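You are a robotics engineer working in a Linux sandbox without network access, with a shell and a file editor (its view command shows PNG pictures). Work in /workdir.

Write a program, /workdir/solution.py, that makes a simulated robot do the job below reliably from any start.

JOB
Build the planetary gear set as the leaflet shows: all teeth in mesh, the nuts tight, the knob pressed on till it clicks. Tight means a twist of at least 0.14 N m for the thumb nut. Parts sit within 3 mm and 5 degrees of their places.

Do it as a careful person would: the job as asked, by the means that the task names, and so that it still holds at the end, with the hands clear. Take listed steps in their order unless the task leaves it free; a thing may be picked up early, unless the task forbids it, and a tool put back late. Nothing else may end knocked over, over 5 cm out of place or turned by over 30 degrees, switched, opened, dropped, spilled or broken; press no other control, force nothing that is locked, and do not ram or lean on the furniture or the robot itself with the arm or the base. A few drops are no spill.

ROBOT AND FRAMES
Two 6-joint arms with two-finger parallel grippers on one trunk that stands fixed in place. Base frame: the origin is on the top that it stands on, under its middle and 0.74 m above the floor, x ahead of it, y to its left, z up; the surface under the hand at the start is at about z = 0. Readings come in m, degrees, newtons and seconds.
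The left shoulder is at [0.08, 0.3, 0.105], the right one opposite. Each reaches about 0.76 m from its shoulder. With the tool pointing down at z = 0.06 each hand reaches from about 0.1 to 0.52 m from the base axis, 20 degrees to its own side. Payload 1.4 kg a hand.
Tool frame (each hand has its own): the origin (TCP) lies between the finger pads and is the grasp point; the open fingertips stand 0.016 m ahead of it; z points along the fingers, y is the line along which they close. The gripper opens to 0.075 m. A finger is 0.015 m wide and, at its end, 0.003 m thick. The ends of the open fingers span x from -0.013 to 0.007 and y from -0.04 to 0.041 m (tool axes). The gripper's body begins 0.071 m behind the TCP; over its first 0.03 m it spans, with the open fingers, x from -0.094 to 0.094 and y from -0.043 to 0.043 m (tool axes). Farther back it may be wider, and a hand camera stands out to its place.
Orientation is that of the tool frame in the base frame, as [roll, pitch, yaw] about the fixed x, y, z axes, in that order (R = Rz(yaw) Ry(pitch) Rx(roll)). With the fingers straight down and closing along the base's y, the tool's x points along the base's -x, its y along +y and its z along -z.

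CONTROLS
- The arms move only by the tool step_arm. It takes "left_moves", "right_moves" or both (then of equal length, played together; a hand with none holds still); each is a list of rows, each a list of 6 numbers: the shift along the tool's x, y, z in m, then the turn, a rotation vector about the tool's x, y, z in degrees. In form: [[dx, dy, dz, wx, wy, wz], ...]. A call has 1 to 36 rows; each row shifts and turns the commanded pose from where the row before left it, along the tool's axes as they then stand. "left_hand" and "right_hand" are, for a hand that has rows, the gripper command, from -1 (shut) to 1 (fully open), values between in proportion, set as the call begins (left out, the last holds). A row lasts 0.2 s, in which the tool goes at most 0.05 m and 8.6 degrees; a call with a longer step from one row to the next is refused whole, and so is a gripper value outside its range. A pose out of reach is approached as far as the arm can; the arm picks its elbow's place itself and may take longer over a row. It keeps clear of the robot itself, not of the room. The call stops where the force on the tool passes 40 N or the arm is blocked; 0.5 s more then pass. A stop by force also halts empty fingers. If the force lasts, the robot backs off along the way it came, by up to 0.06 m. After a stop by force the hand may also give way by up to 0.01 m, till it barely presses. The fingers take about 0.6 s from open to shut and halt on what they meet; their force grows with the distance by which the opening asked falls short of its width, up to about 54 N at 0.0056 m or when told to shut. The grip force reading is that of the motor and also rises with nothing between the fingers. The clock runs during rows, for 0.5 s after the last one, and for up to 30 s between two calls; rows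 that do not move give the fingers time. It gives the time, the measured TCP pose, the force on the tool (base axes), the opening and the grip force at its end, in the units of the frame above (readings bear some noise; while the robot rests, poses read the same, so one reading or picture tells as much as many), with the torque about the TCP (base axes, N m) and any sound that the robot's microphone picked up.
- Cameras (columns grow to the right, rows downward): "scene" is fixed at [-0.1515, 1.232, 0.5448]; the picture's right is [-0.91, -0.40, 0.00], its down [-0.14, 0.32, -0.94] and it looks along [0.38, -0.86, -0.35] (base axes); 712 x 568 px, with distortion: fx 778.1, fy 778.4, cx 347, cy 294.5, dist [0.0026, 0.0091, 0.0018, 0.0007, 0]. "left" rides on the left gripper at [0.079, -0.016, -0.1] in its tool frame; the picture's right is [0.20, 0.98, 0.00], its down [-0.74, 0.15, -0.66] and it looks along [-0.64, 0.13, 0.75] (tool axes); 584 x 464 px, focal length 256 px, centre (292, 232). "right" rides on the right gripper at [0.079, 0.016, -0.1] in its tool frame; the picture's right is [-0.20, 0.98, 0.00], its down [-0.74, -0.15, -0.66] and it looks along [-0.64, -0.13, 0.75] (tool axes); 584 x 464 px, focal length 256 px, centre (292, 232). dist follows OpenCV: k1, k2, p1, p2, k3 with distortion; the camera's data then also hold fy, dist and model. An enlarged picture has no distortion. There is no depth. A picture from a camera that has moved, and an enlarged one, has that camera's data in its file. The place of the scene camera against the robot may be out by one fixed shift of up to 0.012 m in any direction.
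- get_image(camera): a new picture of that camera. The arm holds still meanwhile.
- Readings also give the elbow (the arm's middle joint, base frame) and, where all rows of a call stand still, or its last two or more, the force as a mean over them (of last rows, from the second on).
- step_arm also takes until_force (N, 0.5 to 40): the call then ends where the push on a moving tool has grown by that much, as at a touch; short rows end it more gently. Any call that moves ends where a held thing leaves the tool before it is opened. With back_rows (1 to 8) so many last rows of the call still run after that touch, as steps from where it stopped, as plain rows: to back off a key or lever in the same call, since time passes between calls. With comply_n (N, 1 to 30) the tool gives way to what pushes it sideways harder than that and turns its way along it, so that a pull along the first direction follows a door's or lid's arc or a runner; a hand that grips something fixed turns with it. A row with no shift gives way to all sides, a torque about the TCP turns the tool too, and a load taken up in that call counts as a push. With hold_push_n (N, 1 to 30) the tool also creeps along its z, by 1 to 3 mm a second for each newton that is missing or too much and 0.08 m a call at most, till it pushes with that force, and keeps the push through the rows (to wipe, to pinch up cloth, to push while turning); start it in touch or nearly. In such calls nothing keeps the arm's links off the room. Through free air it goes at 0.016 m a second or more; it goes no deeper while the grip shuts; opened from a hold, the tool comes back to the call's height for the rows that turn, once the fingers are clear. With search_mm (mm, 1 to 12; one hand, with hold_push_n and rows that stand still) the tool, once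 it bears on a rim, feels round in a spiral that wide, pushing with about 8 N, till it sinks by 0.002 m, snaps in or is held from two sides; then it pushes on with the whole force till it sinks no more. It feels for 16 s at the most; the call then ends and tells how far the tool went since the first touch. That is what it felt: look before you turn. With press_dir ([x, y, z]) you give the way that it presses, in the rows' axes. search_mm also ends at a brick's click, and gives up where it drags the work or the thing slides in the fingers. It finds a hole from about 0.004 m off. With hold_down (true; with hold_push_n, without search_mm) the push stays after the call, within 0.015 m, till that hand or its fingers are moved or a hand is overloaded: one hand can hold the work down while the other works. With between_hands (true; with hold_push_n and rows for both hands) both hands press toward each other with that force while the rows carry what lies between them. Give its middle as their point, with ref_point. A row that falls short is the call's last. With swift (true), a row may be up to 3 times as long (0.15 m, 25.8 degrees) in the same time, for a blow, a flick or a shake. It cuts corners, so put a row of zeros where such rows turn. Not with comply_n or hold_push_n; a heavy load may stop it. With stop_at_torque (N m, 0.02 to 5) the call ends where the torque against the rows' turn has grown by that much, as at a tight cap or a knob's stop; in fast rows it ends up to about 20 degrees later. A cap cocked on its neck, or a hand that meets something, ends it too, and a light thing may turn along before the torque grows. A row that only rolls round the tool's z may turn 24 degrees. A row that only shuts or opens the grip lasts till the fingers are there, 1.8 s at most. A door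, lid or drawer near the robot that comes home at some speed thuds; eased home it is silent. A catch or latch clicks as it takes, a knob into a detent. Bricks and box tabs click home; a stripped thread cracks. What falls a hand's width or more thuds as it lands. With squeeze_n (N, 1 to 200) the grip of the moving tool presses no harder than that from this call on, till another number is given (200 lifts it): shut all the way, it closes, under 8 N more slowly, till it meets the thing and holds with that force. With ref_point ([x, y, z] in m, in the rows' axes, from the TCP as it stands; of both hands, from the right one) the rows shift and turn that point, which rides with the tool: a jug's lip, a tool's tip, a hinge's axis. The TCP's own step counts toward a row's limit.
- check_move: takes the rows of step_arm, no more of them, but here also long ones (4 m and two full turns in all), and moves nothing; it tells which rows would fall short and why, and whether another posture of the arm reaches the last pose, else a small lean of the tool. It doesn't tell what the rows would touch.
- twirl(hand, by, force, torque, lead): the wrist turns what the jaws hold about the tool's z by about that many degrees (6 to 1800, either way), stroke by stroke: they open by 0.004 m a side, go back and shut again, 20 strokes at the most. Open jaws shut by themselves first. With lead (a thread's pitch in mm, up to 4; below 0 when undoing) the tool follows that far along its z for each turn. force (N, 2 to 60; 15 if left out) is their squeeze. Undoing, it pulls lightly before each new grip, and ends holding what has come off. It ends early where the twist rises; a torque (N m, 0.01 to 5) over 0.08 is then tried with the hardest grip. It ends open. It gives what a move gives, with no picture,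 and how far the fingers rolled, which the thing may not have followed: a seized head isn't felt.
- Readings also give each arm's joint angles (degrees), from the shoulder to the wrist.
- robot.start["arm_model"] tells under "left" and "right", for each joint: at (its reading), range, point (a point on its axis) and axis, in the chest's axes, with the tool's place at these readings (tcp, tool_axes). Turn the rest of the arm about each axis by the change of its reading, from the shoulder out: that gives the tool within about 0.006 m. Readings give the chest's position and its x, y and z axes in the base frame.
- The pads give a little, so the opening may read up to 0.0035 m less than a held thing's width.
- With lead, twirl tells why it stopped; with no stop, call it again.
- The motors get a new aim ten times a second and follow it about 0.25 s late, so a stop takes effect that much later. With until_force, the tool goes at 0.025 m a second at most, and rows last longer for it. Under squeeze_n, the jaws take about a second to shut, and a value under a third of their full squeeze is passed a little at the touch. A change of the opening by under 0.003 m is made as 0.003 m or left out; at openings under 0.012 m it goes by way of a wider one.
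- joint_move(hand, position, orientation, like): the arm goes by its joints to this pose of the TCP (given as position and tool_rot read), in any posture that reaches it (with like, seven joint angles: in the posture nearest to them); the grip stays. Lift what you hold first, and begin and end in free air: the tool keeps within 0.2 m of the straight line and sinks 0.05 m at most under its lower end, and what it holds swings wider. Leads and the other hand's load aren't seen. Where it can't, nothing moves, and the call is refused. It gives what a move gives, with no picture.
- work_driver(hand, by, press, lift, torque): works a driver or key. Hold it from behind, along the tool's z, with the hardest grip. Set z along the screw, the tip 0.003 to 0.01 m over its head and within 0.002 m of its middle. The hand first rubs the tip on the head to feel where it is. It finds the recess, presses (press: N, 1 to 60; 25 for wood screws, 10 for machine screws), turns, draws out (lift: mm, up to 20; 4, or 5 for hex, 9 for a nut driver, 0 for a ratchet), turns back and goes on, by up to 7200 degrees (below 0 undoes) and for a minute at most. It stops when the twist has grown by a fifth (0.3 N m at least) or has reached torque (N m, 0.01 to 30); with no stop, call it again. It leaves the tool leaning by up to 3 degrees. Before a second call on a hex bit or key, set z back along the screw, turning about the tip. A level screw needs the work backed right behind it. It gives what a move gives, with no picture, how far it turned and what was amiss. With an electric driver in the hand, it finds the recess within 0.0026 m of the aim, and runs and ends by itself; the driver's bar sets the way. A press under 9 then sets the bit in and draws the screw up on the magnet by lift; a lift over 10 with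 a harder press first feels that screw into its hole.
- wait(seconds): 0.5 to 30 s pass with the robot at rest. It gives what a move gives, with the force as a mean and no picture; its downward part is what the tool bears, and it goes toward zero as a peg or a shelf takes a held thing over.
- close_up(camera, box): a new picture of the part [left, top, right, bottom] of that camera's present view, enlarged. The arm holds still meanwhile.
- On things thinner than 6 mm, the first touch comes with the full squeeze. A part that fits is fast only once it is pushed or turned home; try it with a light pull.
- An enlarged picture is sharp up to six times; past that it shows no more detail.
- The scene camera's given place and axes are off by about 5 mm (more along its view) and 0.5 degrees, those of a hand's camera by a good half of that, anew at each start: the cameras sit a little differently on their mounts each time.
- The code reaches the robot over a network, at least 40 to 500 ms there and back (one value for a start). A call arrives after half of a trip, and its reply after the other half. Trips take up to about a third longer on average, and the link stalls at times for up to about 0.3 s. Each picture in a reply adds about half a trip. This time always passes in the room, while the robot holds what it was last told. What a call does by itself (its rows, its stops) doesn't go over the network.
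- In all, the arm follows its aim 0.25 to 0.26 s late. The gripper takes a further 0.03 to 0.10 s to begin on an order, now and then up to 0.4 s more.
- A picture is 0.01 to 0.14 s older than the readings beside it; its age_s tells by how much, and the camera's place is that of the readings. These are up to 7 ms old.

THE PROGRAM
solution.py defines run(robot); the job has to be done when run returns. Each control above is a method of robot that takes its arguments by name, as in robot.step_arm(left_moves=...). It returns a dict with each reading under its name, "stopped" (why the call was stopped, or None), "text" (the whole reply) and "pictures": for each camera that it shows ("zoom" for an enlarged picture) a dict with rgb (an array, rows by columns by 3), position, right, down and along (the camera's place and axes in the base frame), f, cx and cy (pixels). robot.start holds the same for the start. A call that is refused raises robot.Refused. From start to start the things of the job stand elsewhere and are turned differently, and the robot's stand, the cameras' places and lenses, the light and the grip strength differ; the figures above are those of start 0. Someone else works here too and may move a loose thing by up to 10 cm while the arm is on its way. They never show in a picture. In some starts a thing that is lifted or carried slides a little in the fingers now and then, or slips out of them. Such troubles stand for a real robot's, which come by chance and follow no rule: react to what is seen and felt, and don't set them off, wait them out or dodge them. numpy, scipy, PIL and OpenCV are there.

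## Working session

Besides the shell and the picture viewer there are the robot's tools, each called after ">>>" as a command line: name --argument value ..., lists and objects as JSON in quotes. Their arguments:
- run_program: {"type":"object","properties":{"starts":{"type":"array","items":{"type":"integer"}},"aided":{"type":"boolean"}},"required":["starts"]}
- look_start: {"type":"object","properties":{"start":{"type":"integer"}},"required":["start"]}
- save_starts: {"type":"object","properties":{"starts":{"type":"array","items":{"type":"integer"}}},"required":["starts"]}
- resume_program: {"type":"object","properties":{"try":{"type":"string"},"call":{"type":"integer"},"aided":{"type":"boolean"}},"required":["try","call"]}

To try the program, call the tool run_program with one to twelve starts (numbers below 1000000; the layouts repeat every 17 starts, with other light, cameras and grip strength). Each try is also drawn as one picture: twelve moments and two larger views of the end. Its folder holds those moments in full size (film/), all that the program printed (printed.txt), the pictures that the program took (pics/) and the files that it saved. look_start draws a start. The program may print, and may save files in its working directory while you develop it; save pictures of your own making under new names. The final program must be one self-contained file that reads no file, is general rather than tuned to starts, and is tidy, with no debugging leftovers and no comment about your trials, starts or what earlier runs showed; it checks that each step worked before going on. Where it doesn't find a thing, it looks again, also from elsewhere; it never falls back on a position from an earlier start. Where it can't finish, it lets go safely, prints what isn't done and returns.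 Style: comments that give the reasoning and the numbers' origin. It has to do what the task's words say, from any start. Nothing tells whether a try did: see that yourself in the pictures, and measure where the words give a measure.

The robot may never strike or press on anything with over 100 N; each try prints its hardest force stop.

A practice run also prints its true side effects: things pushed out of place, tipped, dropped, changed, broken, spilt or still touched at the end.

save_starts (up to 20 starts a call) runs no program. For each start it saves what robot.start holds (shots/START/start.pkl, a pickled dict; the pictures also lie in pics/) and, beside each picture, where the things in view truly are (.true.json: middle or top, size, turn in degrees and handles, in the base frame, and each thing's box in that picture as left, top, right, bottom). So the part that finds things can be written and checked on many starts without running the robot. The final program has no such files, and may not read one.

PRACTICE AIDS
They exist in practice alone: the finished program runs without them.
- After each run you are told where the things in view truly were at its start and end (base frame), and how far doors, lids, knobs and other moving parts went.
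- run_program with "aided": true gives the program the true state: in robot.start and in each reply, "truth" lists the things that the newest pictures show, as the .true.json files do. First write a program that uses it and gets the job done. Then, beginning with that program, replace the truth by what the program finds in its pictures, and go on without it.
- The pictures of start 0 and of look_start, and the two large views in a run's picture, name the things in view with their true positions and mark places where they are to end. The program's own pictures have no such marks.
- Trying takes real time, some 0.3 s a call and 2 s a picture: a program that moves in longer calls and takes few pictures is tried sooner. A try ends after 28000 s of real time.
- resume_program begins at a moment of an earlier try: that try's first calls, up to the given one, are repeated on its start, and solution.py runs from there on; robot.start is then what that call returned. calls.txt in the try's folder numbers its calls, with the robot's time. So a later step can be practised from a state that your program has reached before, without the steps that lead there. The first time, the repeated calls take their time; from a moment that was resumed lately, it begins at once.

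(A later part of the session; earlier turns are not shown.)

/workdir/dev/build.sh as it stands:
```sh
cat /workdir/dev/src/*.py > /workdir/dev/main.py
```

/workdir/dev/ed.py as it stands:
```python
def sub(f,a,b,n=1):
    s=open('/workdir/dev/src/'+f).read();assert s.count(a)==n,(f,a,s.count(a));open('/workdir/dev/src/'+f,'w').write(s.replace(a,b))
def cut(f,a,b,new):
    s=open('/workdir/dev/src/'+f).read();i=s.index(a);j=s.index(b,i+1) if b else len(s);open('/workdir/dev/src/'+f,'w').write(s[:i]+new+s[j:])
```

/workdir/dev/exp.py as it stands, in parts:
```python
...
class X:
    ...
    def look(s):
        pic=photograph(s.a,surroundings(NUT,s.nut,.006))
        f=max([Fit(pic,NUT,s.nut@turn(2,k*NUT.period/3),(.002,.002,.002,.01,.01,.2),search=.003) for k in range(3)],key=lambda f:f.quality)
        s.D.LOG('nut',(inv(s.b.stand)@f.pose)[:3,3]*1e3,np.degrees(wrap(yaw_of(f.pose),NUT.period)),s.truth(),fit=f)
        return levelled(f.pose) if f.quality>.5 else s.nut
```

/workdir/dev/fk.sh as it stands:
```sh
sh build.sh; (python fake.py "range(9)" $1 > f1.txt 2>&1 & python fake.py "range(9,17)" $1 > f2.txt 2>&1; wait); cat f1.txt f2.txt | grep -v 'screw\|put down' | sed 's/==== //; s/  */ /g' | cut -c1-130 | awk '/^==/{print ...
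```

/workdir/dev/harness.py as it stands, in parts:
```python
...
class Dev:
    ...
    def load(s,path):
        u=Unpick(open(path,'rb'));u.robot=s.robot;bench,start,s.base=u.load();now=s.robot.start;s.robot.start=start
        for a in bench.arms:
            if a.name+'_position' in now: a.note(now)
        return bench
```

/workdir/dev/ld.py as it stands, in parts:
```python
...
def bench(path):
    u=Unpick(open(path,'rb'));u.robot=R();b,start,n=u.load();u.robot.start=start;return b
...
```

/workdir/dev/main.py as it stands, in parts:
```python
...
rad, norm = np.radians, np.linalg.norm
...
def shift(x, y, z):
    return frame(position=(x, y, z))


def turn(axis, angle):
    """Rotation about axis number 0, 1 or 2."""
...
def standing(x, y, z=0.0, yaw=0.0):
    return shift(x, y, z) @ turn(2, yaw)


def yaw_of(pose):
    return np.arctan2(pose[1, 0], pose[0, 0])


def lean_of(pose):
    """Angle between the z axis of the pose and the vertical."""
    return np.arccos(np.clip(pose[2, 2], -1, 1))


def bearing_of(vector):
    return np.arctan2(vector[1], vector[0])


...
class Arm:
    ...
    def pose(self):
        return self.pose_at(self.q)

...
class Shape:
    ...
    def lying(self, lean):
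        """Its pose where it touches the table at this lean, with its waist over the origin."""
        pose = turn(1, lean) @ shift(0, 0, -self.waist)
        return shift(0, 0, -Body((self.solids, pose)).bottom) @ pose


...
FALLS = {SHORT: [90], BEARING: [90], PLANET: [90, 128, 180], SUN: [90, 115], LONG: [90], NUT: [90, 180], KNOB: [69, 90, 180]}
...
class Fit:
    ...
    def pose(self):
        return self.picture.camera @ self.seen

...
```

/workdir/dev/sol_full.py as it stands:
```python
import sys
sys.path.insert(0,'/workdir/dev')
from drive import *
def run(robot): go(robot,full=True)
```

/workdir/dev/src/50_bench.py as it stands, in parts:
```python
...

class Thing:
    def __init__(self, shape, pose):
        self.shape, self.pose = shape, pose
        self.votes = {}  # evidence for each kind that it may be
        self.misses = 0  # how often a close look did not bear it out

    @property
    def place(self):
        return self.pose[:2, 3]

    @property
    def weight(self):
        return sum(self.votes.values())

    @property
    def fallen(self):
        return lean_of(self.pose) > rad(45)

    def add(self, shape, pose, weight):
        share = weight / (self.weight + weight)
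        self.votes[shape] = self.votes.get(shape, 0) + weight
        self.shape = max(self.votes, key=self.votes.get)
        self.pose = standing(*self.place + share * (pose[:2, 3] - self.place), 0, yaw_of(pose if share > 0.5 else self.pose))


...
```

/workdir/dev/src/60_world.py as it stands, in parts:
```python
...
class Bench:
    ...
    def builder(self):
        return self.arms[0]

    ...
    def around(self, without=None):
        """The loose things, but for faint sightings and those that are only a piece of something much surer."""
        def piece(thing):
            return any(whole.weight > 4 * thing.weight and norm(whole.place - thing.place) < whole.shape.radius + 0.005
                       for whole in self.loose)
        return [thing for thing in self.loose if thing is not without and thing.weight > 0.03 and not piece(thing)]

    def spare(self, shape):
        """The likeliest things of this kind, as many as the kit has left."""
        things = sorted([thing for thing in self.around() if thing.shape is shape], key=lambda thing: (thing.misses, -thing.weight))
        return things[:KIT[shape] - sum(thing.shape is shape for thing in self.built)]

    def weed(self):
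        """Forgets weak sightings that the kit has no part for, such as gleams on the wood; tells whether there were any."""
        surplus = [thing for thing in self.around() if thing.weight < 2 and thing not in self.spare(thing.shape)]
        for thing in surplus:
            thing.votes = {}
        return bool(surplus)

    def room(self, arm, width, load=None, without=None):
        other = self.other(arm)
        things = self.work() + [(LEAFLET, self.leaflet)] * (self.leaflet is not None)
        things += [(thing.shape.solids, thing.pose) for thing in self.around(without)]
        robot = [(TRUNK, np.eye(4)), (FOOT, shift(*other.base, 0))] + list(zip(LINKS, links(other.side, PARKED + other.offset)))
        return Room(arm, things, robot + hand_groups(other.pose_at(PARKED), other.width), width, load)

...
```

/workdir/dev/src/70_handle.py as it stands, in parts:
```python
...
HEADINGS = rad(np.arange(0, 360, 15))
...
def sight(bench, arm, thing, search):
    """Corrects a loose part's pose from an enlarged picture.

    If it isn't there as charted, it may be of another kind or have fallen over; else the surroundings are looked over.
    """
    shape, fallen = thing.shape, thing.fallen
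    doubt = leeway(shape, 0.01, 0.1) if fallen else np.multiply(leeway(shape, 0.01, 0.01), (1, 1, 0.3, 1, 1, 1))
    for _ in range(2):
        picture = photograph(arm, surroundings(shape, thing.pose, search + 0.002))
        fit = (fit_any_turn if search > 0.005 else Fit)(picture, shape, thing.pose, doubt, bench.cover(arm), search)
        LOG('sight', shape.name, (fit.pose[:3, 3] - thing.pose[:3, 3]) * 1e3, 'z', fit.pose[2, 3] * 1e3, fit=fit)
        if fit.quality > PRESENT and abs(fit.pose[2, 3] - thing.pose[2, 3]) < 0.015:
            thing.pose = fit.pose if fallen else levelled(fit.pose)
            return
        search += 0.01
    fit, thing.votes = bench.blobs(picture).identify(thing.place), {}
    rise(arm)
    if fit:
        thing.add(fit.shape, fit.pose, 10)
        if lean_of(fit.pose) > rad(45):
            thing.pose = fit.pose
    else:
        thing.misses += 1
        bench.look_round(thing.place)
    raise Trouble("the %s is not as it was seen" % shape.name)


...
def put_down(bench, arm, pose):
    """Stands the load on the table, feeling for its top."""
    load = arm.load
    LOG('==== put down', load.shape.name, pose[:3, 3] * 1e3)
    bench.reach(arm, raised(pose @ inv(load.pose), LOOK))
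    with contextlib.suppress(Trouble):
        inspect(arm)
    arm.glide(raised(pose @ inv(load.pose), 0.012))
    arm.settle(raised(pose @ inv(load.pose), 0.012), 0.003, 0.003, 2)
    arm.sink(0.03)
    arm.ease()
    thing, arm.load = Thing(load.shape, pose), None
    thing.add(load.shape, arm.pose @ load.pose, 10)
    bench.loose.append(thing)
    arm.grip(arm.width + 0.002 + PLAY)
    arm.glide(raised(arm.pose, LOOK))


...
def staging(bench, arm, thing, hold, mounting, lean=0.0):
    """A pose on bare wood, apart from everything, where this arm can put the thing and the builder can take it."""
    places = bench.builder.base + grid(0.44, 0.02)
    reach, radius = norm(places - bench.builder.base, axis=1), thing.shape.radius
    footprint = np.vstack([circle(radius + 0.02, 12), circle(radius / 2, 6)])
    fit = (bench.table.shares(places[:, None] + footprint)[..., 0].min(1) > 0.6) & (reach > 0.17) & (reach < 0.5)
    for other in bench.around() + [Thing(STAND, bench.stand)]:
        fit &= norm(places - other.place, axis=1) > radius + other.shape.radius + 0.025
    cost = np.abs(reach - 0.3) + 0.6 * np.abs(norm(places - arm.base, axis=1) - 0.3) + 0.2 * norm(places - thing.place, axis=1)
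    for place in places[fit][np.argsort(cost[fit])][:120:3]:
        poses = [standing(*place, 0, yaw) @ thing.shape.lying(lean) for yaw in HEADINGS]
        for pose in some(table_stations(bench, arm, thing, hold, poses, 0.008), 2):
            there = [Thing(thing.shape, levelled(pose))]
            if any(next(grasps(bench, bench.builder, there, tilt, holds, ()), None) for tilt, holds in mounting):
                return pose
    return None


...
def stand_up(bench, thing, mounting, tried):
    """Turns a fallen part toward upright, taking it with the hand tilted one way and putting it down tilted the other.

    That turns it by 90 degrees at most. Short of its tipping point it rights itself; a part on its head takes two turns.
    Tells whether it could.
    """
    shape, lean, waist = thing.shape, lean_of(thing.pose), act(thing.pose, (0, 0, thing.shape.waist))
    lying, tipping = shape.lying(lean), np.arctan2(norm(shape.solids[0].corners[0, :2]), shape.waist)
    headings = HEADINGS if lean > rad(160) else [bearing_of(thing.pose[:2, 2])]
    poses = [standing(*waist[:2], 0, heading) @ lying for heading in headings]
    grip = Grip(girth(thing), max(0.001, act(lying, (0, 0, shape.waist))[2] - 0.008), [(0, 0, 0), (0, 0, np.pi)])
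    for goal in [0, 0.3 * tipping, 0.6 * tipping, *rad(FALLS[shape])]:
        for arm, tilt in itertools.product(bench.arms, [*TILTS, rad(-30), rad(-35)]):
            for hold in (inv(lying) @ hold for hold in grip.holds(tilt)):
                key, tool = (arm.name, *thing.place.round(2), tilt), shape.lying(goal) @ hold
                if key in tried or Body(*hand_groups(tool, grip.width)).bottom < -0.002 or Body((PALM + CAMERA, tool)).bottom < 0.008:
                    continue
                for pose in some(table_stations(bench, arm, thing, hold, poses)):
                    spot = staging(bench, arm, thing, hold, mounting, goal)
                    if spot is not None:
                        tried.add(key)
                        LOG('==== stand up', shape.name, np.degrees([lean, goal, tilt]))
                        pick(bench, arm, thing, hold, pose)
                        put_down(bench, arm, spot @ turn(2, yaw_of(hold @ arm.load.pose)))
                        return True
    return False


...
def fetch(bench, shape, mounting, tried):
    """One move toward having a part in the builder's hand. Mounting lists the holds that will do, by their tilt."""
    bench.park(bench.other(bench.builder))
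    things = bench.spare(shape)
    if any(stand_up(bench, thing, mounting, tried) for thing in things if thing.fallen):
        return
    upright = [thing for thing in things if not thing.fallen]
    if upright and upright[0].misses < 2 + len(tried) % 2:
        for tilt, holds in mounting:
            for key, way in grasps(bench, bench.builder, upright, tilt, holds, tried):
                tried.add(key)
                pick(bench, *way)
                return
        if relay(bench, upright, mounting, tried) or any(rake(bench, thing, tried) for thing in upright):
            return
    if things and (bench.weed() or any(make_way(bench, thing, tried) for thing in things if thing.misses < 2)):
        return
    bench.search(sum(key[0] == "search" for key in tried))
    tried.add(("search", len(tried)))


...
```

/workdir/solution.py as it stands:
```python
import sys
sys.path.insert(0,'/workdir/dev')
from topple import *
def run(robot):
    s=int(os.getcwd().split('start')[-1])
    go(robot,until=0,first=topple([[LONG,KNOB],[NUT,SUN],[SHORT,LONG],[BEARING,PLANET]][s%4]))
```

```bash
cd /workdir/dev; python3 - <<'E'
from ed import *
sub('50_bench.py','''    def add(self, shape, pose, weight):''','''    def confirm(self, shape, pose):
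        """Takes this as sure: it outweighs all sightings from afar."""
        self.shape, self.pose, self.votes = shape, pose, {shape: 10}
        if not self.fallen:
            self.pose = standing(*self.place, 0, yaw_of(pose))

    def add(self, shape, pose, weight):''')
sub('70_handle.py','''        thing.add(fit.shape, fit.pose, 10)
        if lean_of(fit.pose) > rad(45):
            thing.pose = fit.pose
''','''        thing.confirm(fit.shape, fit.pose)
''')
sub('70_handle.py','''    thing.add(load.shape, arm.pose @ load.pose, 10)''','''    thing.confirm(load.shape, arm.pose @ load.pose)''')
sub('70_handle.py','''        poses = [standing(*place, 0, yaw) @ thing.shape.lying(lean) for yaw in HEADINGS]
''','''        # A part that stays on its side is left with its top toward the builder, who can then stand it up.
        yaws = [yaw for yaw in HEADINGS if lean < rad(60) or np.cos(yaw - bearing_of(bench.builder.base - place)) > 0.2]
        poses = [standing(*place, 0, yaw) @ thing.shape.lying(lean) for yaw in yaws]
''')
sub('70_handle.py','''    shape, lean, waist = thing.shape, lean_of(thing.pose), act''','''    if FALLS[thing.shape] == [90] and thing.pose[:2, 2] @ (thing.place - bench.builder.base) > 0:
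        thing.pose = thing.pose @ shift(0, 0, thing.shape.height) @ turn(1, np.pi)  # either end will do as its top
    shape, lean, waist = thing.shape, lean_of(thing.pose), act''')
cut('60_world.py','    def weed(self):','    def room(','''    def surplus(self):
        """The sightings that the kit has no part for."""
        return [thing for thing in self.around() if thing not in self.spare(thing.shape)]

    def weed(self):
        """Forgets the weak ones among those, such as gleams on the wood; tells whether there were any."""
        weak = [thing for thing in self.surplus() if thing.weight < 2]
        for thing in weak:
            thing.votes = {}
        return bool(weak)

    def reconsider(self, shape):
        """A missing part may have been taken for one of another kind. This renames the likeliest, for a close look."""
        strays = [thing for thing in self.surplus() if thing.shape in FALLS and 0.3 < thing.weight < 10 and not thing.misses]
        for thing in sorted(strays, key=lambda thing: (thing.shape.colour != shape.colour, -thing.weight))[:1]:
            thing.shape, thing.votes = shape, {shape: thing.weight}

''')
sub('70_handle.py','''    things = bench.spare(shape)
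    if any(stand_up''','''    if shape in FALLS and all(thing.misses for thing in bench.spare(shape)):
        bench.reconsider(shape)
    things = bench.spare(shape)
    if any(stand_up''')
E
sh build.sh; grep -h things ../runs/030_start5[2-9]/log.txt | grep -o ', [0-9][0-9]\.[0-9]*)' | wc -l;  grep -h things ../runs/030_start5[2-9]/log.txt | grep -o '\], [0-9]*\.[0-9]*)' | wc -l; sh fk.sh | cut -c1-250
```

```text
452
4790

== 0 left r 0.34 OK {'calls': 293, 'rows': 2176, 'checks': 6} 41s :: pick ring gear right [ 366. -306.] r 0.31 tilt 40.00;
== 1 right r 0.40 OK {'calls': 325, 'rows': 2381, 'checks': 14} 41s :: pick long spacer right [ 685. -431.] r 0.64 tilt 45.00; rake ring gear [ 823. -399.] 0.10 [55. 25.] 1; rake ring gear [ 728. -429.] 0.10 [45. 25.] 1;
== 2 right r 0.39 OK {'calls': 349, 'rows': 2454, 'checks': 19} 31s :: pick ring gear right [ 615. -499.] r 0.59 tilt 25.00; hoe thumb nut [ 749. -629.] 0.14 [10. 8.]; pick thumb nut right [ 621. -594.] r 0.63 tilt 40.00; pick knob right [ 132. -351.
== 3 right r 0.31 OK {'calls': 264, 'rows': 2016, 'checks': 16} 28s ::
== 4 right r 0.29 OK {'calls': 291, 'rows': 2173, 'checks': 28} 31s :: pick ring gear right [ 703. -347.] r 0.64 tilt 40.00;
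== 5 right r 0.36 OK {'calls': 352, 'rows': 2498, 'checks': 11} 37s :: rake ring gear [ 770. -479.] 0.10 [45. 0.] 1; pick ring gear right [ 673. -455.] r 0.63 tilt 40.00; rake carrier [ 643. -630.] 0.10 [45. 0.] 1; pick thumb nut right [ 713. -354.] 
== 6 right r 0.32 OK {'calls': 291, 'rows': 2093, 'checks': 20} 33s :: pick ring gear right [ 652. -437.] r 0.61 tilt 40.00;
== 7 left r 0.33 OK {'calls': 292, 'rows': 2148, 'checks': 22} 30s :: pick ring gear right [ 408. -209.] r 0.36 tilt 0.00;
== 8 right r 0.35 OK {'calls': 291, 'rows': 2077, 'checks': 13} 32s :: pick ring gear right [ 712. -446.] r 0.67 tilt 45.00;
== 9 right r 0.17 OK {'calls': 327, 'rows': 2500, 'checks': 206} 40s :: rake ring gear [ 749. -456.] 0.10 [45. 25.] 1; pick ring gear right [ 651. -477.] r 0.62 tilt 40.00; pick carrier right [ 568. -553.] r 0.57 tilt 40.00;
== 10 right r 0.29 OK {'calls': 318, 'rows': 2310, 'checks': 23} 38s :: pick ring gear right [ 663. -426.] r 0.62 tilt 40.00; pick long spacer right [ 616. -542.] r 0.61 tilt 40.00;
== 11 left r 0.28 OK {'calls': 291, 'rows': 2119, 'checks': 123} 33s :: pick thumb nut left [152. 289.] r 0.09 tilt 15.00;
== 12 right r 0.37 OK {'calls': 309, 'rows': 2377, 'checks': 17} 32s :: rake ring gear [ 744. -402.] 0.10 [45. 0.] 1; rake carrier [ 680. -574.] 0.10 [45. 0.] 1; pick carrier right [ 589. -534.] r 0.58 tilt 40.00;
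== 13 right r 0.39 OK {'calls': 426, 'rows': 3069, 'checks': 5} 40s :: pick knob right [334. -27.] r 0.39 tilt 0.00; pick bearing right [432. 36.] r 0.50 tilt 40.00; rake ring gear [ 807. -389.] 0.06 [50. 0.] -1; rake ring gear [ 747. -382.] 0.10 [ 4
== 14 left r 0.32 OK {'calls': 320, 'rows': 2367, 'checks': 17} 35s :: pick ring gear right [ 519. -239.] r 0.46 tilt 0.00; pick thumb nut right [ 276. -303.] r 0.22 tilt 0.00;
== 15 right r 0.29 OK {'calls': 291, 'rows': 2103, 'checks': 13} 31s :: pick ring gear right [ 649. -422.] r 0.60 tilt 25.00;
== 16 left r 0.34 OK {'calls': 293, 'rows': 2149, 'checks': 17} 40s :: pick ring gear right [ 520. -254.] r 0.46 tilt 40.00;
```

```bash
cd /workdir/dev; python3 - <<'E'
from ed import *
sub('50_bench.py','''class Thing:
''','''SURE = 30  # the weight of a close look: more than that of all sightings from afar


class Thing:
''')
sub('50_bench.py','''        """Takes this as sure: it outweighs all sightings from afar."""
        self.shape, self.pose, self.votes = shape, pose, {shape: 10}''','''        self.shape, self.pose, self.votes = shape, pose, {shape: SURE}''')
sub('60_world.py','0.3 < thing.weight < 10 and','0.3 < thing.weight < SURE and')
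E
sh build.sh; cp sol_full.py /workdir/solution.py
```

```text
(no output)
```

>>> run_program --starts '[69,70,71,72,73,74,76,77,78,79,80,81]'

```text
start 69: the program ran to its end; ended at 1856 s after 1219 calls; force stops 0; side effects: none; picture: runs/033_start69/film.png
truly, at the start (base frame, m): gear stand middle [0.463, -0.307, 0.038], turned -46.0 degrees; short spacer middle [0.284, 0.039, 0.004], turned 84.0 degrees; sealed bearing middle [0.221, -0.179, 0.004], turned 16.0 degrees; planet gear middle [0.285, -0.241, 0.011], turned -33.0 degrees; sun gear middle [0.298, -0.126, 0.019], turned 164.0 degrees; long spacer middle [0.439, -0.12, 0.013], turned 83.0 degrees; short spacer middle [0.159, -0.271, 0.004], turned -176.0 degrees; sealed bearing middle [0.385, -0.078, 0.004], turned 89.0 degrees; ring gear middle [0.823, -0.399, 0.009], turned -176.0 degrees; planet gear middle [0.366, 0.089, 0.011], turned -140.0 degrees; long spacer middle [0.377, -0.387, 0.013], turned 61.0 degrees; short spacer middle [0.361, -0.253, 0.004], turned -8.0 degrees; sealed bearing middle [0.38, -0.157, 0.004], turned 13.0 degrees; planet gear middle [0.099, -0.134, 0.011], turned -143.0 degrees; long spacer middle [0.685, -0.431, 0.013], turned 170.0 degrees; carrier plate middle [0.287, -0.495, 0.004], turned 143.0 degrees
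truly, at the end (base frame, m): gear stand middle [0.477, -0.306, 0.038], turned -39.0 degrees; planet gear middle [0.442, -0.3, 0.033], turned -51.0 degrees; sun gear middle [0.477, -0.306, 0.041], turned 175.0 degrees; long spacer middle [0.49, -0.339, 0.042], turned -175.0 degrees; ring gear middle [0.478, -0.305, 0.031], turned 156.0 degrees; planet gear middle [0.491, -0.339, 0.033], turned 157.0 degrees; long spacer middle [0.442, -0.3, 0.042], turned 97.0 degrees; planet gear middle [0.5, -0.278, 0.033], turned -128.0 degrees; carrier plate middle [0.48, -0.314, 0.059], turned -159.0 degrees; thumb nut middle [0.5, -0.278, 0.071], turned 16.0 degrees; thumb nut middle [0.49, -0.339, 0.071], turned -177.0 degrees; thumb nut middle [0.442, -0.3, 0.071], turned -130.0 degrees; hand knob middle [0.477, -0.306, 0.073], turned -174.0 degrees; leaflet middle [-0.167, 0.575, 0.133], turned -45.0 degrees; leaflet middle [0.121, 0.864, 0.133], turned 135.0 degrees
Trying again: the bearing slipped out
Trying again: the stand is not where it was
done
calls 1219 real 7355 cpu 206

start 70: the program ran to its end; ended at 1753 s after 989 calls; force stops 0; side effects: none; picture: runs/033_start70/film.png
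truly, at the start (base frame, m): gear stand middle [0.446, -0.383, 0.038], turned -48.0 degrees; short spacer middle [0.331, -0.106, 0.004], turned -27.0 degrees; sealed bearing middle [0.356, -0.507, 0.004], turned -44.0 degrees; planet gear middle [0.12, -0.207, 0.011], turned 122.0 degrees; sun gear middle [0.211, -0.212, 0.019], turned -54.0 degrees; long spacer middle [0.273, -0.46, 0.013], turned -59.0 degrees; short spacer middle [0.377, -0.287, 0.004], turned -77.0 degrees; sealed bearing middle [0.193, -0.123, 0.004], turned -26.0 degrees; ring gear middle [0.615, -0.499, 0.009], turned -44.0 degrees; planet gear middle [0.302, 0.019, 0.011], turned -84.0 degrees; long spacer middle [0.319, -0.438, 0.013], turned 14.0 degrees; short spacer middle [0.558, -0.293, 0.004], turned -21.0 degrees; sealed bearing middle [0.466, -0.212, 0.004], turned -83.0 degrees; planet gear middle [0.304, -0.299, 0.011], turned 65.0 degrees; long spacer middle [0.452, -0.545, 0.013], turned 131.0 degrees; carrier plate middle [0.522, -0.678, 0.004], turned 150.0 degrees
truly, at the end (base frame, m): gear stand middle [0.446, -0.383, 0.038], turned -48.0 degrees; planet gear middle [0.472, -0.359, 0.033], turned 166.0 degrees; sun gear middle [0.446, -0.383, 0.041], turned -42.0 degrees; long spacer middle [0.472, -0.359, 0.042], turned 42.0 degrees; ring gear middle [0.448, -0.381, 0.031], turned 30.0 degrees; planet gear middle [0.454, -0.417, 0.033], turned 141.0 degrees; long spacer middle [0.412, -0.371, 0.042], turned 38.0 degrees; planet gear middle [0.413, -0.371, 0.033], turned 34.0 degrees; long spacer middle [0.454, -0.418, 0.042], turned -40.0 degrees; carrier plate middle [0.447, -0.391, 0.059], turned -169.0 degrees; thumb nut middle [0.473, -0.359, 0.071], turned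 57.0 degrees; thumb nut middle [0.453, -0.418, 0.071], turned -118.0 degrees; thumb nut middle [0.412, -0.372, 0.071], turned -58.0 degrees; hand knob middle [0.446, -0.383, 0.073], turned -94.0 degrees; leaflet middle [0.121, 0.793, 0.133], turned 135.0 degrees; leaflet middle [-0.167, 0.505, 0.133], turned -45.0 degrees
Trying again: the short spacer is not as it was seen
done
calls 989 real 6749 cpu 151

start 71: the program ran to its end; ended at 1480 s after 896 calls; force stops 0; side effects: none; picture: runs/033_start71/film.png
truly, at the start (base frame, m): gear stand middle [0.336, -0.434, 0.038], turned 64.0 degrees; short spacer middle [0.216, -0.054, 0.004], turned -173.0 degrees; sealed bearing middle [0.272, -0.012, 0.004], turned 36.0 degrees; planet gear middle [0.082, -0.121, 0.011], turned -13.0 degrees; sun gear middle [0.491, -0.061, 0.019], turned -121.0 degrees; long spacer middle [0.283, -0.208, 0.013], turned 167.0 degrees; short spacer middle [0.37, -0.192, 0.004], turned 2.0 degrees; sealed bearing middle [0.334, -0.268, 0.004], turned 99.0 degrees; ring gear middle [0.426, -0.652, 0.009], turned 161.0 degrees; planet gear middle [0.144, -0.201, 0.011], turned -61.0 degrees; long spacer middle [0.13, -0.454, 0.013], turned 42.0 degrees; short spacer middle [0.304, -0.113, 0.004], turned 111.0 degrees; sealed bearing middle [0.508, 0.017, 0.004], turned -110.0 degrees; planet gear middle [0.42, -0.187, 0.011], turned -84.0 degrees; long spacer middle [0.407, -0.247, 0.013], turned 148.0 degrees; carrier plate middle [0.152, -0.369, 0.004], turned 92.0 degrees
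truly, at the end (base frame, m): gear stand middle [0.336, -0.434, 0.038], turned 64.0 degrees; planet gear middle [0.338, -0.47, 0.033], turned -108.0 degrees; sun gear middle [0.336, -0.434, 0.041], turned 179.0 degrees; long spacer middle [0.338, -0.47, 0.042], turned 111.0 degrees; ring gear middle [0.336, -0.435, 0.031], turned 151.0 degrees; planet gear middle [0.304, -0.418, 0.033], turned -111.0 degrees; long spacer middle [0.304, -0.418, 0.042], turned 77.0 degrees; sealed bearing middle [0.366, -0.415, 0.025], turned -154.0 degrees; planet gear middle [0.366, -0.415, 0.033], turned -137.0 degrees; long spacer middle [0.366, -0.414, 0.042], turned 109.0 degrees; carrier plate middle [0.328, -0.43, 0.059], turned 64.0 degrees; thumb nut middle [0.304, -0.418, 0.071], turned -11.0 degrees; thumb nut middle [0.338, -0.47, 0.071], turned 109.0 degrees; thumb nut middle [0.366, -0.414, 0.071], turned -126.0 degrees; hand knob middle [0.336, -0.434, 0.073], turned -177.0 degrees; leaflet middle [0.489, 0.725, 0.133], turned -90.0 degrees
done
calls 896 real 6929 cpu 126

start 72: the program ran to its end; ended at 1564 s after 1025 calls; force stops 0; side effects: none; picture: runs/033_start72/film.png
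truly, at the start (base frame, m): gear stand middle [0.324, -0.179, 0.038], turned -45.0 degrees; sealed bearing middle [0.448, -0.065, 0.004], turned 166.0 degrees; planet gear middle [0.16, 0.064, 0.011], turned 100.0 degrees; sun gear middle [0.061, 0.057, 0.019], turned 10.0 degrees; long spacer middle [0.347, 0.017, 0.013], turned -146.0 degrees; short spacer middle [0.155, -0.131, 0.004], turned -97.0 degrees; sealed bearing middle [0.285, -0.047, 0.004], turned -125.0 degrees; ring gear middle [0.703, -0.347, 0.009], turned 22.0 degrees; planet gear middle [0.068, -0.087, 0.011], turned -30.0 degrees; long spacer middle [0.162, -0.028, 0.013], turned -157.0 degrees; short spacer middle [0.239, 0.177, 0.004], turned -124.0 degrees; sealed bearing middle [0.001, -0.118, 0.004], turned -59.0 degrees; planet gear middle [0.142, 0.226, 0.011], turned 171.0 degrees; carrier plate middle [0.47, -0.376, 0.004], turned -114.0 degrees; thumb nut middle [0.465, -0.245, 0.007], turned -127.0 degrees; thumb nut middle [0.421, -0.274, 0.007], turned 113.0 degrees
truly, at the end (base frame, m): gear stand middle [0.323, -0.176, 0.038], turned -43.0 degrees; planet gear middle [0.289, -0.168, 0.033], turned 50.0 degrees; sun gear middle [0.323, -0.176, 0.041], turned -13.0 degrees; long spacer middle [0.334, -0.211, 0.042], turned -160.0 degrees; ring gear middle [0.325, -0.176, 0.031], turned 114.0 degrees; planet gear middle [0.349, -0.15, 0.033], turned -79.0 degrees; long spacer middle [0.289, -0.168, 0.042], turned 162.0 degrees; planet gear middle [0.334, -0.211, 0.033], turned 52.0 degrees; long spacer middle [0.349, -0.15, 0.042], turned -130.0 degrees; carrier plate middle [0.326, -0.185, 0.059], turned -163.0 degrees; thumb nut middle [0.334, -0.211, 0.071], turned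 -123.0 degrees; thumb nut middle [0.288, -0.168, 0.071], turned 117.0 degrees; thumb nut middle [0.348, -0.15, 0.071], turned 22.0 degrees; hand knob middle [0.323, -0.176, 0.073], turned 167.0 degrees
done
calls 1025 real 6829 cpu 162

start 73: the program ran to its end; ended at 1859 s after 1088 calls; force stops 0; side effects: none; picture: runs/033_start73/film.png
truly, at the start (base frame, m): gear stand middle [0.416, -0.268, 0.038], turned -43.0 degrees; short spacer middle [0.484, -0.142, 0.004], turned 146.0 degrees; sealed bearing middle [0.28, -0.15, 0.004], turned 178.0 degrees; planet gear middle [0.133, -0.207, 0.011], turned -112.0 degrees; sun gear middle [0.361, 0.078, 0.019], turned 68.0 degrees; long spacer middle [0.557, -0.305, 0.013], turned 70.0 degrees; short spacer middle [0.314, -0.077, 0.004], turned -154.0 degrees; sealed bearing middle [0.245, -0.189, 0.004], turned 91.0 degrees; ring gear middle [0.77, -0.479, 0.009], turned 31.0 degrees; planet gear middle [0.321, -0.435, 0.011], turned -2.0 degrees; long spacer middle [0.514, -0.164, 0.013], turned 7.0 degrees; short spacer middle [0.203, -0.325, 0.004], turned -1.0 degrees; sealed bearing middle [0.583, -0.268, 0.004], turned -163.0 degrees; planet gear middle [0.38, -0.11, 0.011], turned 131.0 degrees; long spacer middle [0.387, -0.405, 0.013], turned 150.0 degrees; carrier plate middle [0.643, -0.63, 0.004], turned 88.0 degrees
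truly, at the end (base frame, m): gear stand middle [0.415, -0.268, 0.038], turned -43.0 degrees; planet gear middle [0.441, -0.241, 0.033], turned -108.0 degrees; sun gear middle [0.415, -0.268, 0.041], turned 29.0 degrees; long spacer middle [0.426, -0.302, 0.042], turned 40.0 degrees; ring gear middle [0.417, -0.267, 0.031], turned 28.0 degrees; planet gear middle [0.381, -0.259, 0.033], turned 19.0 degrees; long spacer middle [0.381, -0.26, 0.042], turned -113.0 degrees; planet gear middle [0.426, -0.302, 0.033], turned 100.0 degrees; long spacer middle [0.44, -0.242, 0.042], turned -178.0 degrees; carrier plate middle [0.407, -0.265, 0.059], turned 76.0 degrees; thumb nut middle [0.426, -0.302, 0.071], turned 172.0 degrees; thumb nut middle [0.38, -0.26, 0.071], turned 92.0 degrees; thumb nut middle [0.44, -0.242, 0.071], turned 81.0 degrees; hand knob middle [0.415, -0.268, 0.073], turned 107.0 degrees; leaflet middle [-0.167, 0.575, 0.133], turned -45.0 degrees; leaflet middle [0.121, 0.864, 0.133], turned 135.0 degrees
done
calls 1088 real 7235 cpu 175

start 74: the program ran to its end; ended at 1693 s after 1065 calls; force stops 0; side effects: none; picture: runs/033_start74/film.png
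truly, at the start (base frame, m): gear stand middle [0.38, -0.3, 0.038], turned -42.0 degrees; short spacer middle [0.292, -0.197, 0.004], turned 113.0 degrees; sealed bearing middle [0.16, 0.055, 0.004], turned 36.0 degrees; planet gear middle [0.237, -0.084, 0.011], turned -41.0 degrees; sun gear middle [0.22, 0.028, 0.019], turned -48.0 degrees; long spacer middle [0.457, -0.455, 0.013], turned -26.0 degrees; short spacer middle [0.471, -0.407, 0.004], turned -36.0 degrees; sealed bearing middle [0.119, -0.061, 0.004], turned 167.0 degrees; ring gear middle [0.652, -0.437, 0.009], turned -144.0 degrees; planet gear middle [0.217, -0.165, 0.011], turned 30.0 degrees; long spacer middle [0.332, -0.45, 0.013], turned 172.0 degrees; short spacer middle [0.539, -0.397, 0.004], turned -66.0 degrees; planet gear middle [0.134, -0.368, 0.011], turned 20.0 degrees; long spacer middle [0.451, -0.159, 0.013], turned -155.0 degrees; carrier plate middle [0.416, -0.576, 0.004], turned -178.0 degrees; thumb nut middle [0.503, -0.357, 0.007], turned 124.0 degrees
truly, at the end (base frame, m): gear stand middle [0.38, -0.299, 0.038], turned -43.0 degrees; planet gear middle [0.345, -0.292, 0.033], turned -93.0 degrees; sun gear middle [0.38, -0.299, 0.041], turned -63.0 degrees; long spacer middle [0.391, -0.333, 0.042], turned 68.0 degrees; ring gear middle [0.38, -0.299, 0.031], turned 166.0 degrees; planet gear middle [0.405, -0.273, 0.033], turned -16.0 degrees; long spacer middle [0.405, -0.273, 0.042], turned -155.0 degrees; planet gear middle [0.391, -0.334, 0.033], turned 113.0 degrees; long spacer middle [0.345, -0.292, 0.042], turned -123.0 degrees; carrier plate middle [0.383, -0.308, 0.059], turned -162.0 degrees; thumb nut middle [0.345, -0.292, 0.071], turned 58.0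 degrees; thumb nut middle [0.404, -0.273, 0.071], turned 53.0 degrees; thumb nut middle [0.391, -0.334, 0.071], turned 68.0 degrees; hand knob middle [0.38, -0.299, 0.073], turned 108.0 degrees
Trying again: the planet gear has to be taken another way
done
calls 1065 real 6695 cpu 164

start 76: the program ran to its end; ended at 1667 s after 958 calls; force stops 0; side effects: none; picture: runs/033_start76/film.png
truly, at the start (base frame, m): gear stand middle [0.398, -0.385, 0.038], turned 34.0 degrees; short spacer middle [0.388, -0.192, 0.004], turned 48.0 degrees; sealed bearing middle [0.225, -0.163, 0.004], turned 139.0 degrees; planet gear middle [0.175, -0.341, 0.011], turned 54.0 degrees; sun gear middle [0.071, -0.149, 0.019], turned -156.0 degrees; long spacer middle [0.48, -0.151, 0.013], turned -32.0 degrees; short spacer middle [0.264, -0.291, 0.004], turned -87.0 degrees; sealed bearing middle [0.52, -0.26, 0.004], turned 44.0 degrees; ring gear middle [0.712, -0.446, 0.009], turned -41.0 degrees; planet gear middle [0.469, -0.225, 0.011], turned -48.0 degrees; long spacer middle [0.31, -0.245, 0.013], turned -32.0 degrees; short spacer middle [0.537, -0.424, 0.004], turned 8.0 degrees; sealed bearing middle [0.341, -0.174, 0.004], turned 132.0 degrees; planet gear middle [0.416, -0.125, 0.011], turned -3.0 degrees; long spacer middle [0.479, -0.512, 0.013], turned -9.0 degrees; carrier plate middle [0.533, -0.611, 0.004], turned -99.0 degrees
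truly, at the end (base frame, m): gear stand middle [0.398, -0.384, 0.038], turned 34.0 degrees; planet gear middle [0.378, -0.355, 0.033], turned 64.0 degrees; sun gear middle [0.398, -0.384, 0.041], turned 117.0 degrees; long spacer middle [0.383, -0.417, 0.042], turned 3.0 degrees; ring gear middle [0.399, -0.385, 0.031], turned -97.0 degrees; planet gear middle [0.434, -0.382, 0.033], turned -90.0 degrees; planet gear middle [0.383, -0.416, 0.033], turned -62.0 degrees; long spacer middle [0.434, -0.382, 0.042], turned 116.0 degrees; carrier plate middle [0.406, -0.384, 0.059], turned -86.0 degrees; thumb nut middle [0.378, -0.355, 0.071], turned -46.0 degrees; thumb nut middle [0.434, -0.382, 0.071], turned -28.0 degrees; thumb nut middle [0.382, -0.417, 0.071], turned -156.0 degrees; hand knob middle [0.398, -0.384, 0.073], turned 19.0 degrees; leaflet middle [-0.167, 0.575, 0.133], turned -45.0 degrees; leaflet middle [0.121, 0.864, 0.133], turned 135.0 degrees
done
calls 958 real 6646 cpu 141

start 77: the program ran to its end; ended at 1839 s after 1209 calls; force stops 0; side effects: none; picture: runs/033_start77/film.png
truly, at the start (base frame, m): gear stand middle [0.187, -0.414, 0.038], turned 66.0 degrees; short spacer middle [0.267, -0.528, 0.004], turned -11.0 degrees; sealed bearing middle [0.436, -0.293, 0.004], turned 124.0 degrees; sun gear middle [0.376, -0.16, 0.019], turned -76.0 degrees; long spacer middle [0.357, -0.43, 0.013], turned -160.0 degrees; short spacer middle [0.171, -0.062, 0.004], turned -52.0 degrees; sealed bearing middle [0.433, -0.391, 0.004], turned 61.0 degrees; ring gear middle [0.749, -0.456, 0.009], turned 20.0 degrees; planet gear middle [0.313, -0.306, 0.011], turned 152.0 degrees; long spacer middle [0.469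, -0.451, 0.013], turned -91.0 degrees; short spacer middle [0.358, -0.227, 0.004], turned -17.0 degrees; sealed bearing middle [0.215, -0.027, 0.004], turned -90.0 degrees; planet gear middle [0.213, -0.134, 0.011], turned -166.0 degrees; long spacer middle [0.461, -0.534, 0.013], turned -90.0 degrees; carrier plate middle [0.568, -0.553, 0.004], turned -107.0 degrees; thumb nut middle [0.577, -0.425, 0.007], turned -6.0 degrees
truly, at the end (base frame, m): gear stand middle [0.187, -0.414, 0.038], turned 66.0 degrees; planet gear middle [0.155, -0.399, 0.033], turned 169.0 degrees; sun gear middle [0.187, -0.414, 0.041], turned -97.0 degrees; long spacer middle [0.155, -0.399, 0.042], turned 172.0 degrees; ring gear middle [0.187, -0.414, 0.031], turned -10.0 degrees; planet gear middle [0.216, -0.393, 0.033], turned 119.0 degrees; long spacer middle [0.217, -0.392, 0.042], turned -58.0 degrees; planet gear middle [0.19, -0.45, 0.033], turned 90.0 degrees; long spacer middle [0.191, -0.45, 0.042], turned 150.0 degrees; carrier plate middle [0.194, -0.408, 0.059], turned -54.0 degrees; thumb nut middle [0.216, -0.393, 0.071], turned -15.0 degrees; thumb nut middle [0.191, -0.449, 0.071], turned -125.0 degrees; thumb nut middle [0.154, -0.399, 0.071], turned 80.0 degrees; hand knob middle [0.187, -0.414, 0.073], turned -54.0 degrees; leaflet middle [0.05, 0.793, 0.133], turned 135.0 degrees; leaflet middle [-0.238, 0.505, 0.133], turned -45.0 degrees
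done
calls 1209 real 6810 cpu 166

start 78: the program ran to its end; ended at 1651 s after 1020 calls; force stops 0; side effects: none; picture: runs/033_start78/film.png
truly, at the start (base frame, m): gear stand middle [0.349, -0.331, 0.038], turned -47.0 degrees; short spacer middle [0.209, -0.275, 0.004], turned 26.0 degrees; sealed bearing middle [0.415, -0.22, 0.004], turned 90.0 degrees; planet gear middle [0.178, -0.121, 0.011], turned -2.0 degrees; sun gear middle [0.019, -0.09, 0.019], turned 30.0 degrees; long spacer middle [0.616, -0.542, 0.013], turned 16.0 degrees; short spacer middle [0.103, -0.051, 0.004], turned -112.0 degrees; sealed bearing middle [0.217, -0.378, 0.004], turned 48.0 degrees; ring gear middle [0.663, -0.426, 0.009], turned -28.0 degrees; planet gear middle [0.312, -0.132, 0.011], turned -10.0 degrees; long spacer middle [0.464, -0.559, 0.013], turned 161.0 degrees; short spacer middle [0.444, -0.498, 0.004], turned -96.0 degrees; sealed bearing middle [0.165, -0.256, 0.004], turned 8.0 degrees; planet gear middle [0.259, -0.072, 0.011], turned -95.0 degrees; long spacer middle [0.43, -0.414, 0.013], turned 65.0 degrees; carrier plate middle [0.231, -0.484, 0.004], turned 55.0 degrees
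truly, at the end (base frame, m): gear stand middle [0.348, -0.331, 0.038], turned -47.0 degrees; planet gear middle [0.375, -0.306, 0.033], turned -73.0 degrees; sun gear middle [0.348, -0.331, 0.041], turned 82.0 degrees; long spacer middle [0.357, -0.366, 0.042], turned 26.0 degrees; ring gear middle [0.347, -0.331, 0.031], turned -104.0 degrees; planet gear middle [0.314, -0.32, 0.033], turned -49.0 degrees; long spacer middle [0.314, -0.321, 0.042], turned -171.0 degrees; planet gear middle [0.356, -0.365, 0.033], turned -152.0 degrees; long spacer middle [0.375, -0.306, 0.042], turned 77.0 degrees; carrier plate middle [0.35, -0.34, 0.059], turned -167.0 degrees; thumb nut middle [0.356, -0.366, 0.071], turned 43.0 degrees; thumb nut middle [0.375, -0.306, 0.071], turned 123.0 degrees; thumb nut middle [0.314, -0.32, 0.071], turned 68.0 degrees; hand knob middle [0.348, -0.331, 0.073], turned -92.0 degrees; leaflet middle [0.015, 0.828, 0.133], turned 135.0 degrees
done
calls 1020 real 6900 cpu 171

start 79: the program ran to its end; ended at 1716 s after 979 calls; force stops 0; side effects: none; picture: runs/033_start79/film.png
truly, at the start (base frame, m): gear stand middle [0.31, 0.164, 0.038], turned -97.0 degrees; short spacer middle [0.429, 0.22, 0.004], turned 124.0 degrees; sealed bearing middle [0.407, 0.279, 0.004], turned -174.0 degrees; planet gear middle [0.458, 0.528, 0.011], turned 19.0 degrees; sun gear middle [0.34, 0.515, 0.019], turned -22.0 degrees; long spacer middle [0.182, 0.172, 0.013], turned -161.0 degrees; short spacer middle [0.445, 0.078, 0.004], turned -42.0 degrees; sealed bearing middle [0.365, 0.434, 0.004], turned -56.0 degrees; ring gear middle [0.39, -0.171, 0.009], turned 170.0 degrees; planet gear middle [0.403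, 0.348, 0.011], turned -108.0 degrees; long spacer middle [0.265, -0.132, 0.013], turned -51.0 degrees; short spacer middle [0.449, 0.162, 0.004], turned -167.0 degrees; sealed bearing middle [0.262, 0.387, 0.004], turned 108.0 degrees; planet gear middle [0.243, 0.322, 0.011], turned 96.0 degrees; carrier plate middle [0.124, -0.126, 0.004], turned 7.0 degrees; thumb nut middle [0.299, 0.026, 0.007], turned 149.0 degrees
truly, at the end (base frame, m): gear stand middle [0.309, 0.164, 0.038], turned -96.0 degrees; short spacer middle [0.345, 0.16, 0.018], turned 155.0 degrees; sealed bearing middle [0.288, 0.135, 0.025], turned 152.0 degrees; planet gear middle [0.289, 0.135, 0.033], turned -128.0 degrees; sun gear middle [0.309, 0.163, 0.041], turned -70.0 degrees; long spacer middle [0.346, 0.16, 0.042], turned -122.0 degrees; short spacer middle [0.288, 0.135, 0.018], turned 36.0 degrees; sealed bearing middle [0.295, 0.197, 0.025], turned -44.0 degrees; ring gear middle [0.31, 0.164, 0.031], turned 166.0 degrees; planet gear middle [0.296, 0.197, 0.033], turned -156.0 degrees; long spacer middle [0.289, 0.135, 0.042], turned 95.0 degrees; short spacer middle [0.295, 0.197, 0.018], turned -63.0 degrees; planet gear middle [0.345, 0.16, 0.033], turned 53.0 degrees; long spacer middle [0.296, 0.197, 0.042], turned -70.0 degrees; carrier plate middle [0.306, 0.173, 0.059], turned 24.0 degrees; thumb nut middle [0.345, 0.16, 0.071], turned 173.0 degrees
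Trying again: the short spacer is not as it was seen
Trying again: the knob is not where it was
Trying again: the knob is not where it was
Trying again: the knob is not where it was
Trying again: the knob is not where it was
FAILED at 18 knob it did not work out in 4 tries
calls 979 real 7052 cpu 150

start 80: the program ran to its end; ended at 1802 s after 1042 calls; force stops 0; side effects: none; picture: runs/033_start80/film.png
truly, at the start (base frame, m): gear stand middle [0.431, -0.287, 0.038], turned -40.0 degrees; short spacer middle [0.373, -0.388, 0.004], turned -138.0 degrees; sealed bearing middle [0.254, -0.201, 0.004], turned -87.0 degrees; planet gear middle [0.227, -0.01, 0.011], turned -131.0 degrees; sun gear middle [0.394, -0.133, 0.019], turned -60.0 degrees; long spacer middle [0.505, -0.553, 0.013], turned -154.0 degrees; short spacer middle [0.463, -0.065, 0.004], turned 79.0 degrees; sealed bearing middle [0.035, -0.11, 0.004], turned 30.0 degrees; ring gear middle [0.744, -0.402, 0.009], turned -105.0 degrees; planet gear middle [0.278, -0.066, 0.011], turned 159.0 degrees; long spacer middle [0.236, -0.293, 0.013], turned -84.0 degrees; short spacer middle [0.17, -0.282, 0.004], turned 101.0 degrees; sealed bearing middle [0.185, 0.024, 0.004], turned -141.0 degrees; planet gear middle [0.102, 0.059, 0.011], turned 30.0 degrees; long spacer middle [0.406, -0.417, 0.013], turned 113.0 degrees; carrier plate middle [0.68, -0.574, 0.004], turned -129.0 degrees
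truly, at the end (base frame, m): gear stand middle [0.432, -0.288, 0.038], turned -39.0 degrees; planet gear middle [0.397, -0.282, 0.033], turned 177.0 degrees; sun gear middle [0.432, -0.288, 0.041], turned -144.0 degrees; long spacer middle [0.445, -0.322, 0.042], turned -136.0 degrees; ring gear middle [0.432, -0.29, 0.031], turned -93.0 degrees; planet gear middle [0.455, -0.261, 0.033], turned 122.0 degrees; long spacer middle [0.455, -0.26, 0.042], turned -80.0 degrees; planet gear middle [0.444, -0.321, 0.033], turned 48.0 degrees; long spacer middle [0.396, -0.282, 0.042], turned 147.0 degrees; carrier plate middle [0.437, -0.281, 0.059], turned -39.0 degrees; thumb nut middle [0.396, -0.282, 0.071], turned 1.0 degrees; thumb nut middle [0.455, -0.26, 0.071], turned -139.0 degrees; thumb nut middle [0.444, -0.322, 0.071], turned -143.0 degrees; hand knob middle [0.432, -0.288, 0.073], turned 111.0 degrees; leaflet middle [-0.202, 0.611, 0.133], turned -45.0 degrees
Trying again: the planet gear is not as it was seen
done
calls 1042 real 6870 cpu 162

start 81: the program ran to its end; ended at 1787 s after 1109 calls; force stops 0; side effects: none; picture: runs/033_start81/film.png
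truly, at the start (base frame, m): gear stand middle [0.447, -0.326, 0.038], turned -50.0 degrees; short spacer middle [0.379, -0.528, 0.004], turned 0.0 degrees; sealed bearing middle [0.542, -0.211, 0.004], turned 96.0 degrees; planet gear middle [0.462, -0.1, 0.011], turned 95.0 degrees; sun gear middle [0.185, -0.05, 0.019], turned -37.0 degrees; long spacer middle [0.494, -0.151, 0.013], turned 149.0 degrees; short spacer middle [0.25, -0.369, 0.004], turned -92.0 degrees; sealed bearing middle [0.354, -0.194, 0.004], turned -4.0 degrees; ring gear middle [0.807, -0.389, 0.009], turned 109.0 degrees; planet gear middle [0.273, -0.433, 0.011], turned -107.0 degrees; long spacer middle [0.498, -0.435, 0.013], turned -166.0 degrees; short spacer middle [0.532, -0.408, 0.004], turned 45.0 degrees; sealed bearing middle [0.432, 0.036, 0.004], turned 25.0 degrees; planet gear middle [0.219, -0.237, 0.011], turned 8.0 degrees; long spacer middle [0.595, -0.22, 0.013], turned -150.0 degrees; carrier plate middle [0.663, -0.581, 0.004], turned 176.0 degrees
truly, at the end (base frame, m): gear stand middle [0.446, -0.325, 0.038], turned -49.0 degrees; planet gear middle [0.453, -0.36, 0.033], turned 57.0 degrees; sun gear middle [0.446, -0.325, 0.041], turned -70.0 degrees; long spacer middle [0.413, -0.314, 0.042], turned 118.0 degrees; ring gear middle [0.447, -0.324, 0.031], turned 75.0 degrees; planet gear middle [0.413, -0.313, 0.033], turned -124.0 degrees; long spacer middle [0.474, -0.302, 0.042], turned -151.0 degrees; planet gear middle [0.473, -0.302, 0.033], turned 4.0 degrees; long spacer middle [0.453, -0.361, 0.042], turned -166.0 degrees; carrier plate middle [0.448, -0.334, 0.059], turned -170.0 degrees; thumb nut middle [0.473, -0.302, 0.071], turned -139.0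 degrees; thumb nut middle [0.453, -0.361, 0.071], turned -110.0 degrees; thumb nut middle [0.412, -0.313, 0.071], turned 41.0 degrees; hand knob middle [0.446, -0.325, 0.073], turned -80.0 degrees; leaflet middle [-0.167, 0.575, 0.133], turned -45.0 degrees; leaflet middle [0.121, 0.864, 0.133], turned 135.0 degrees
Trying again: the long spacer is not as it was seen
done
calls 1109 real 6890 cpu 176
```

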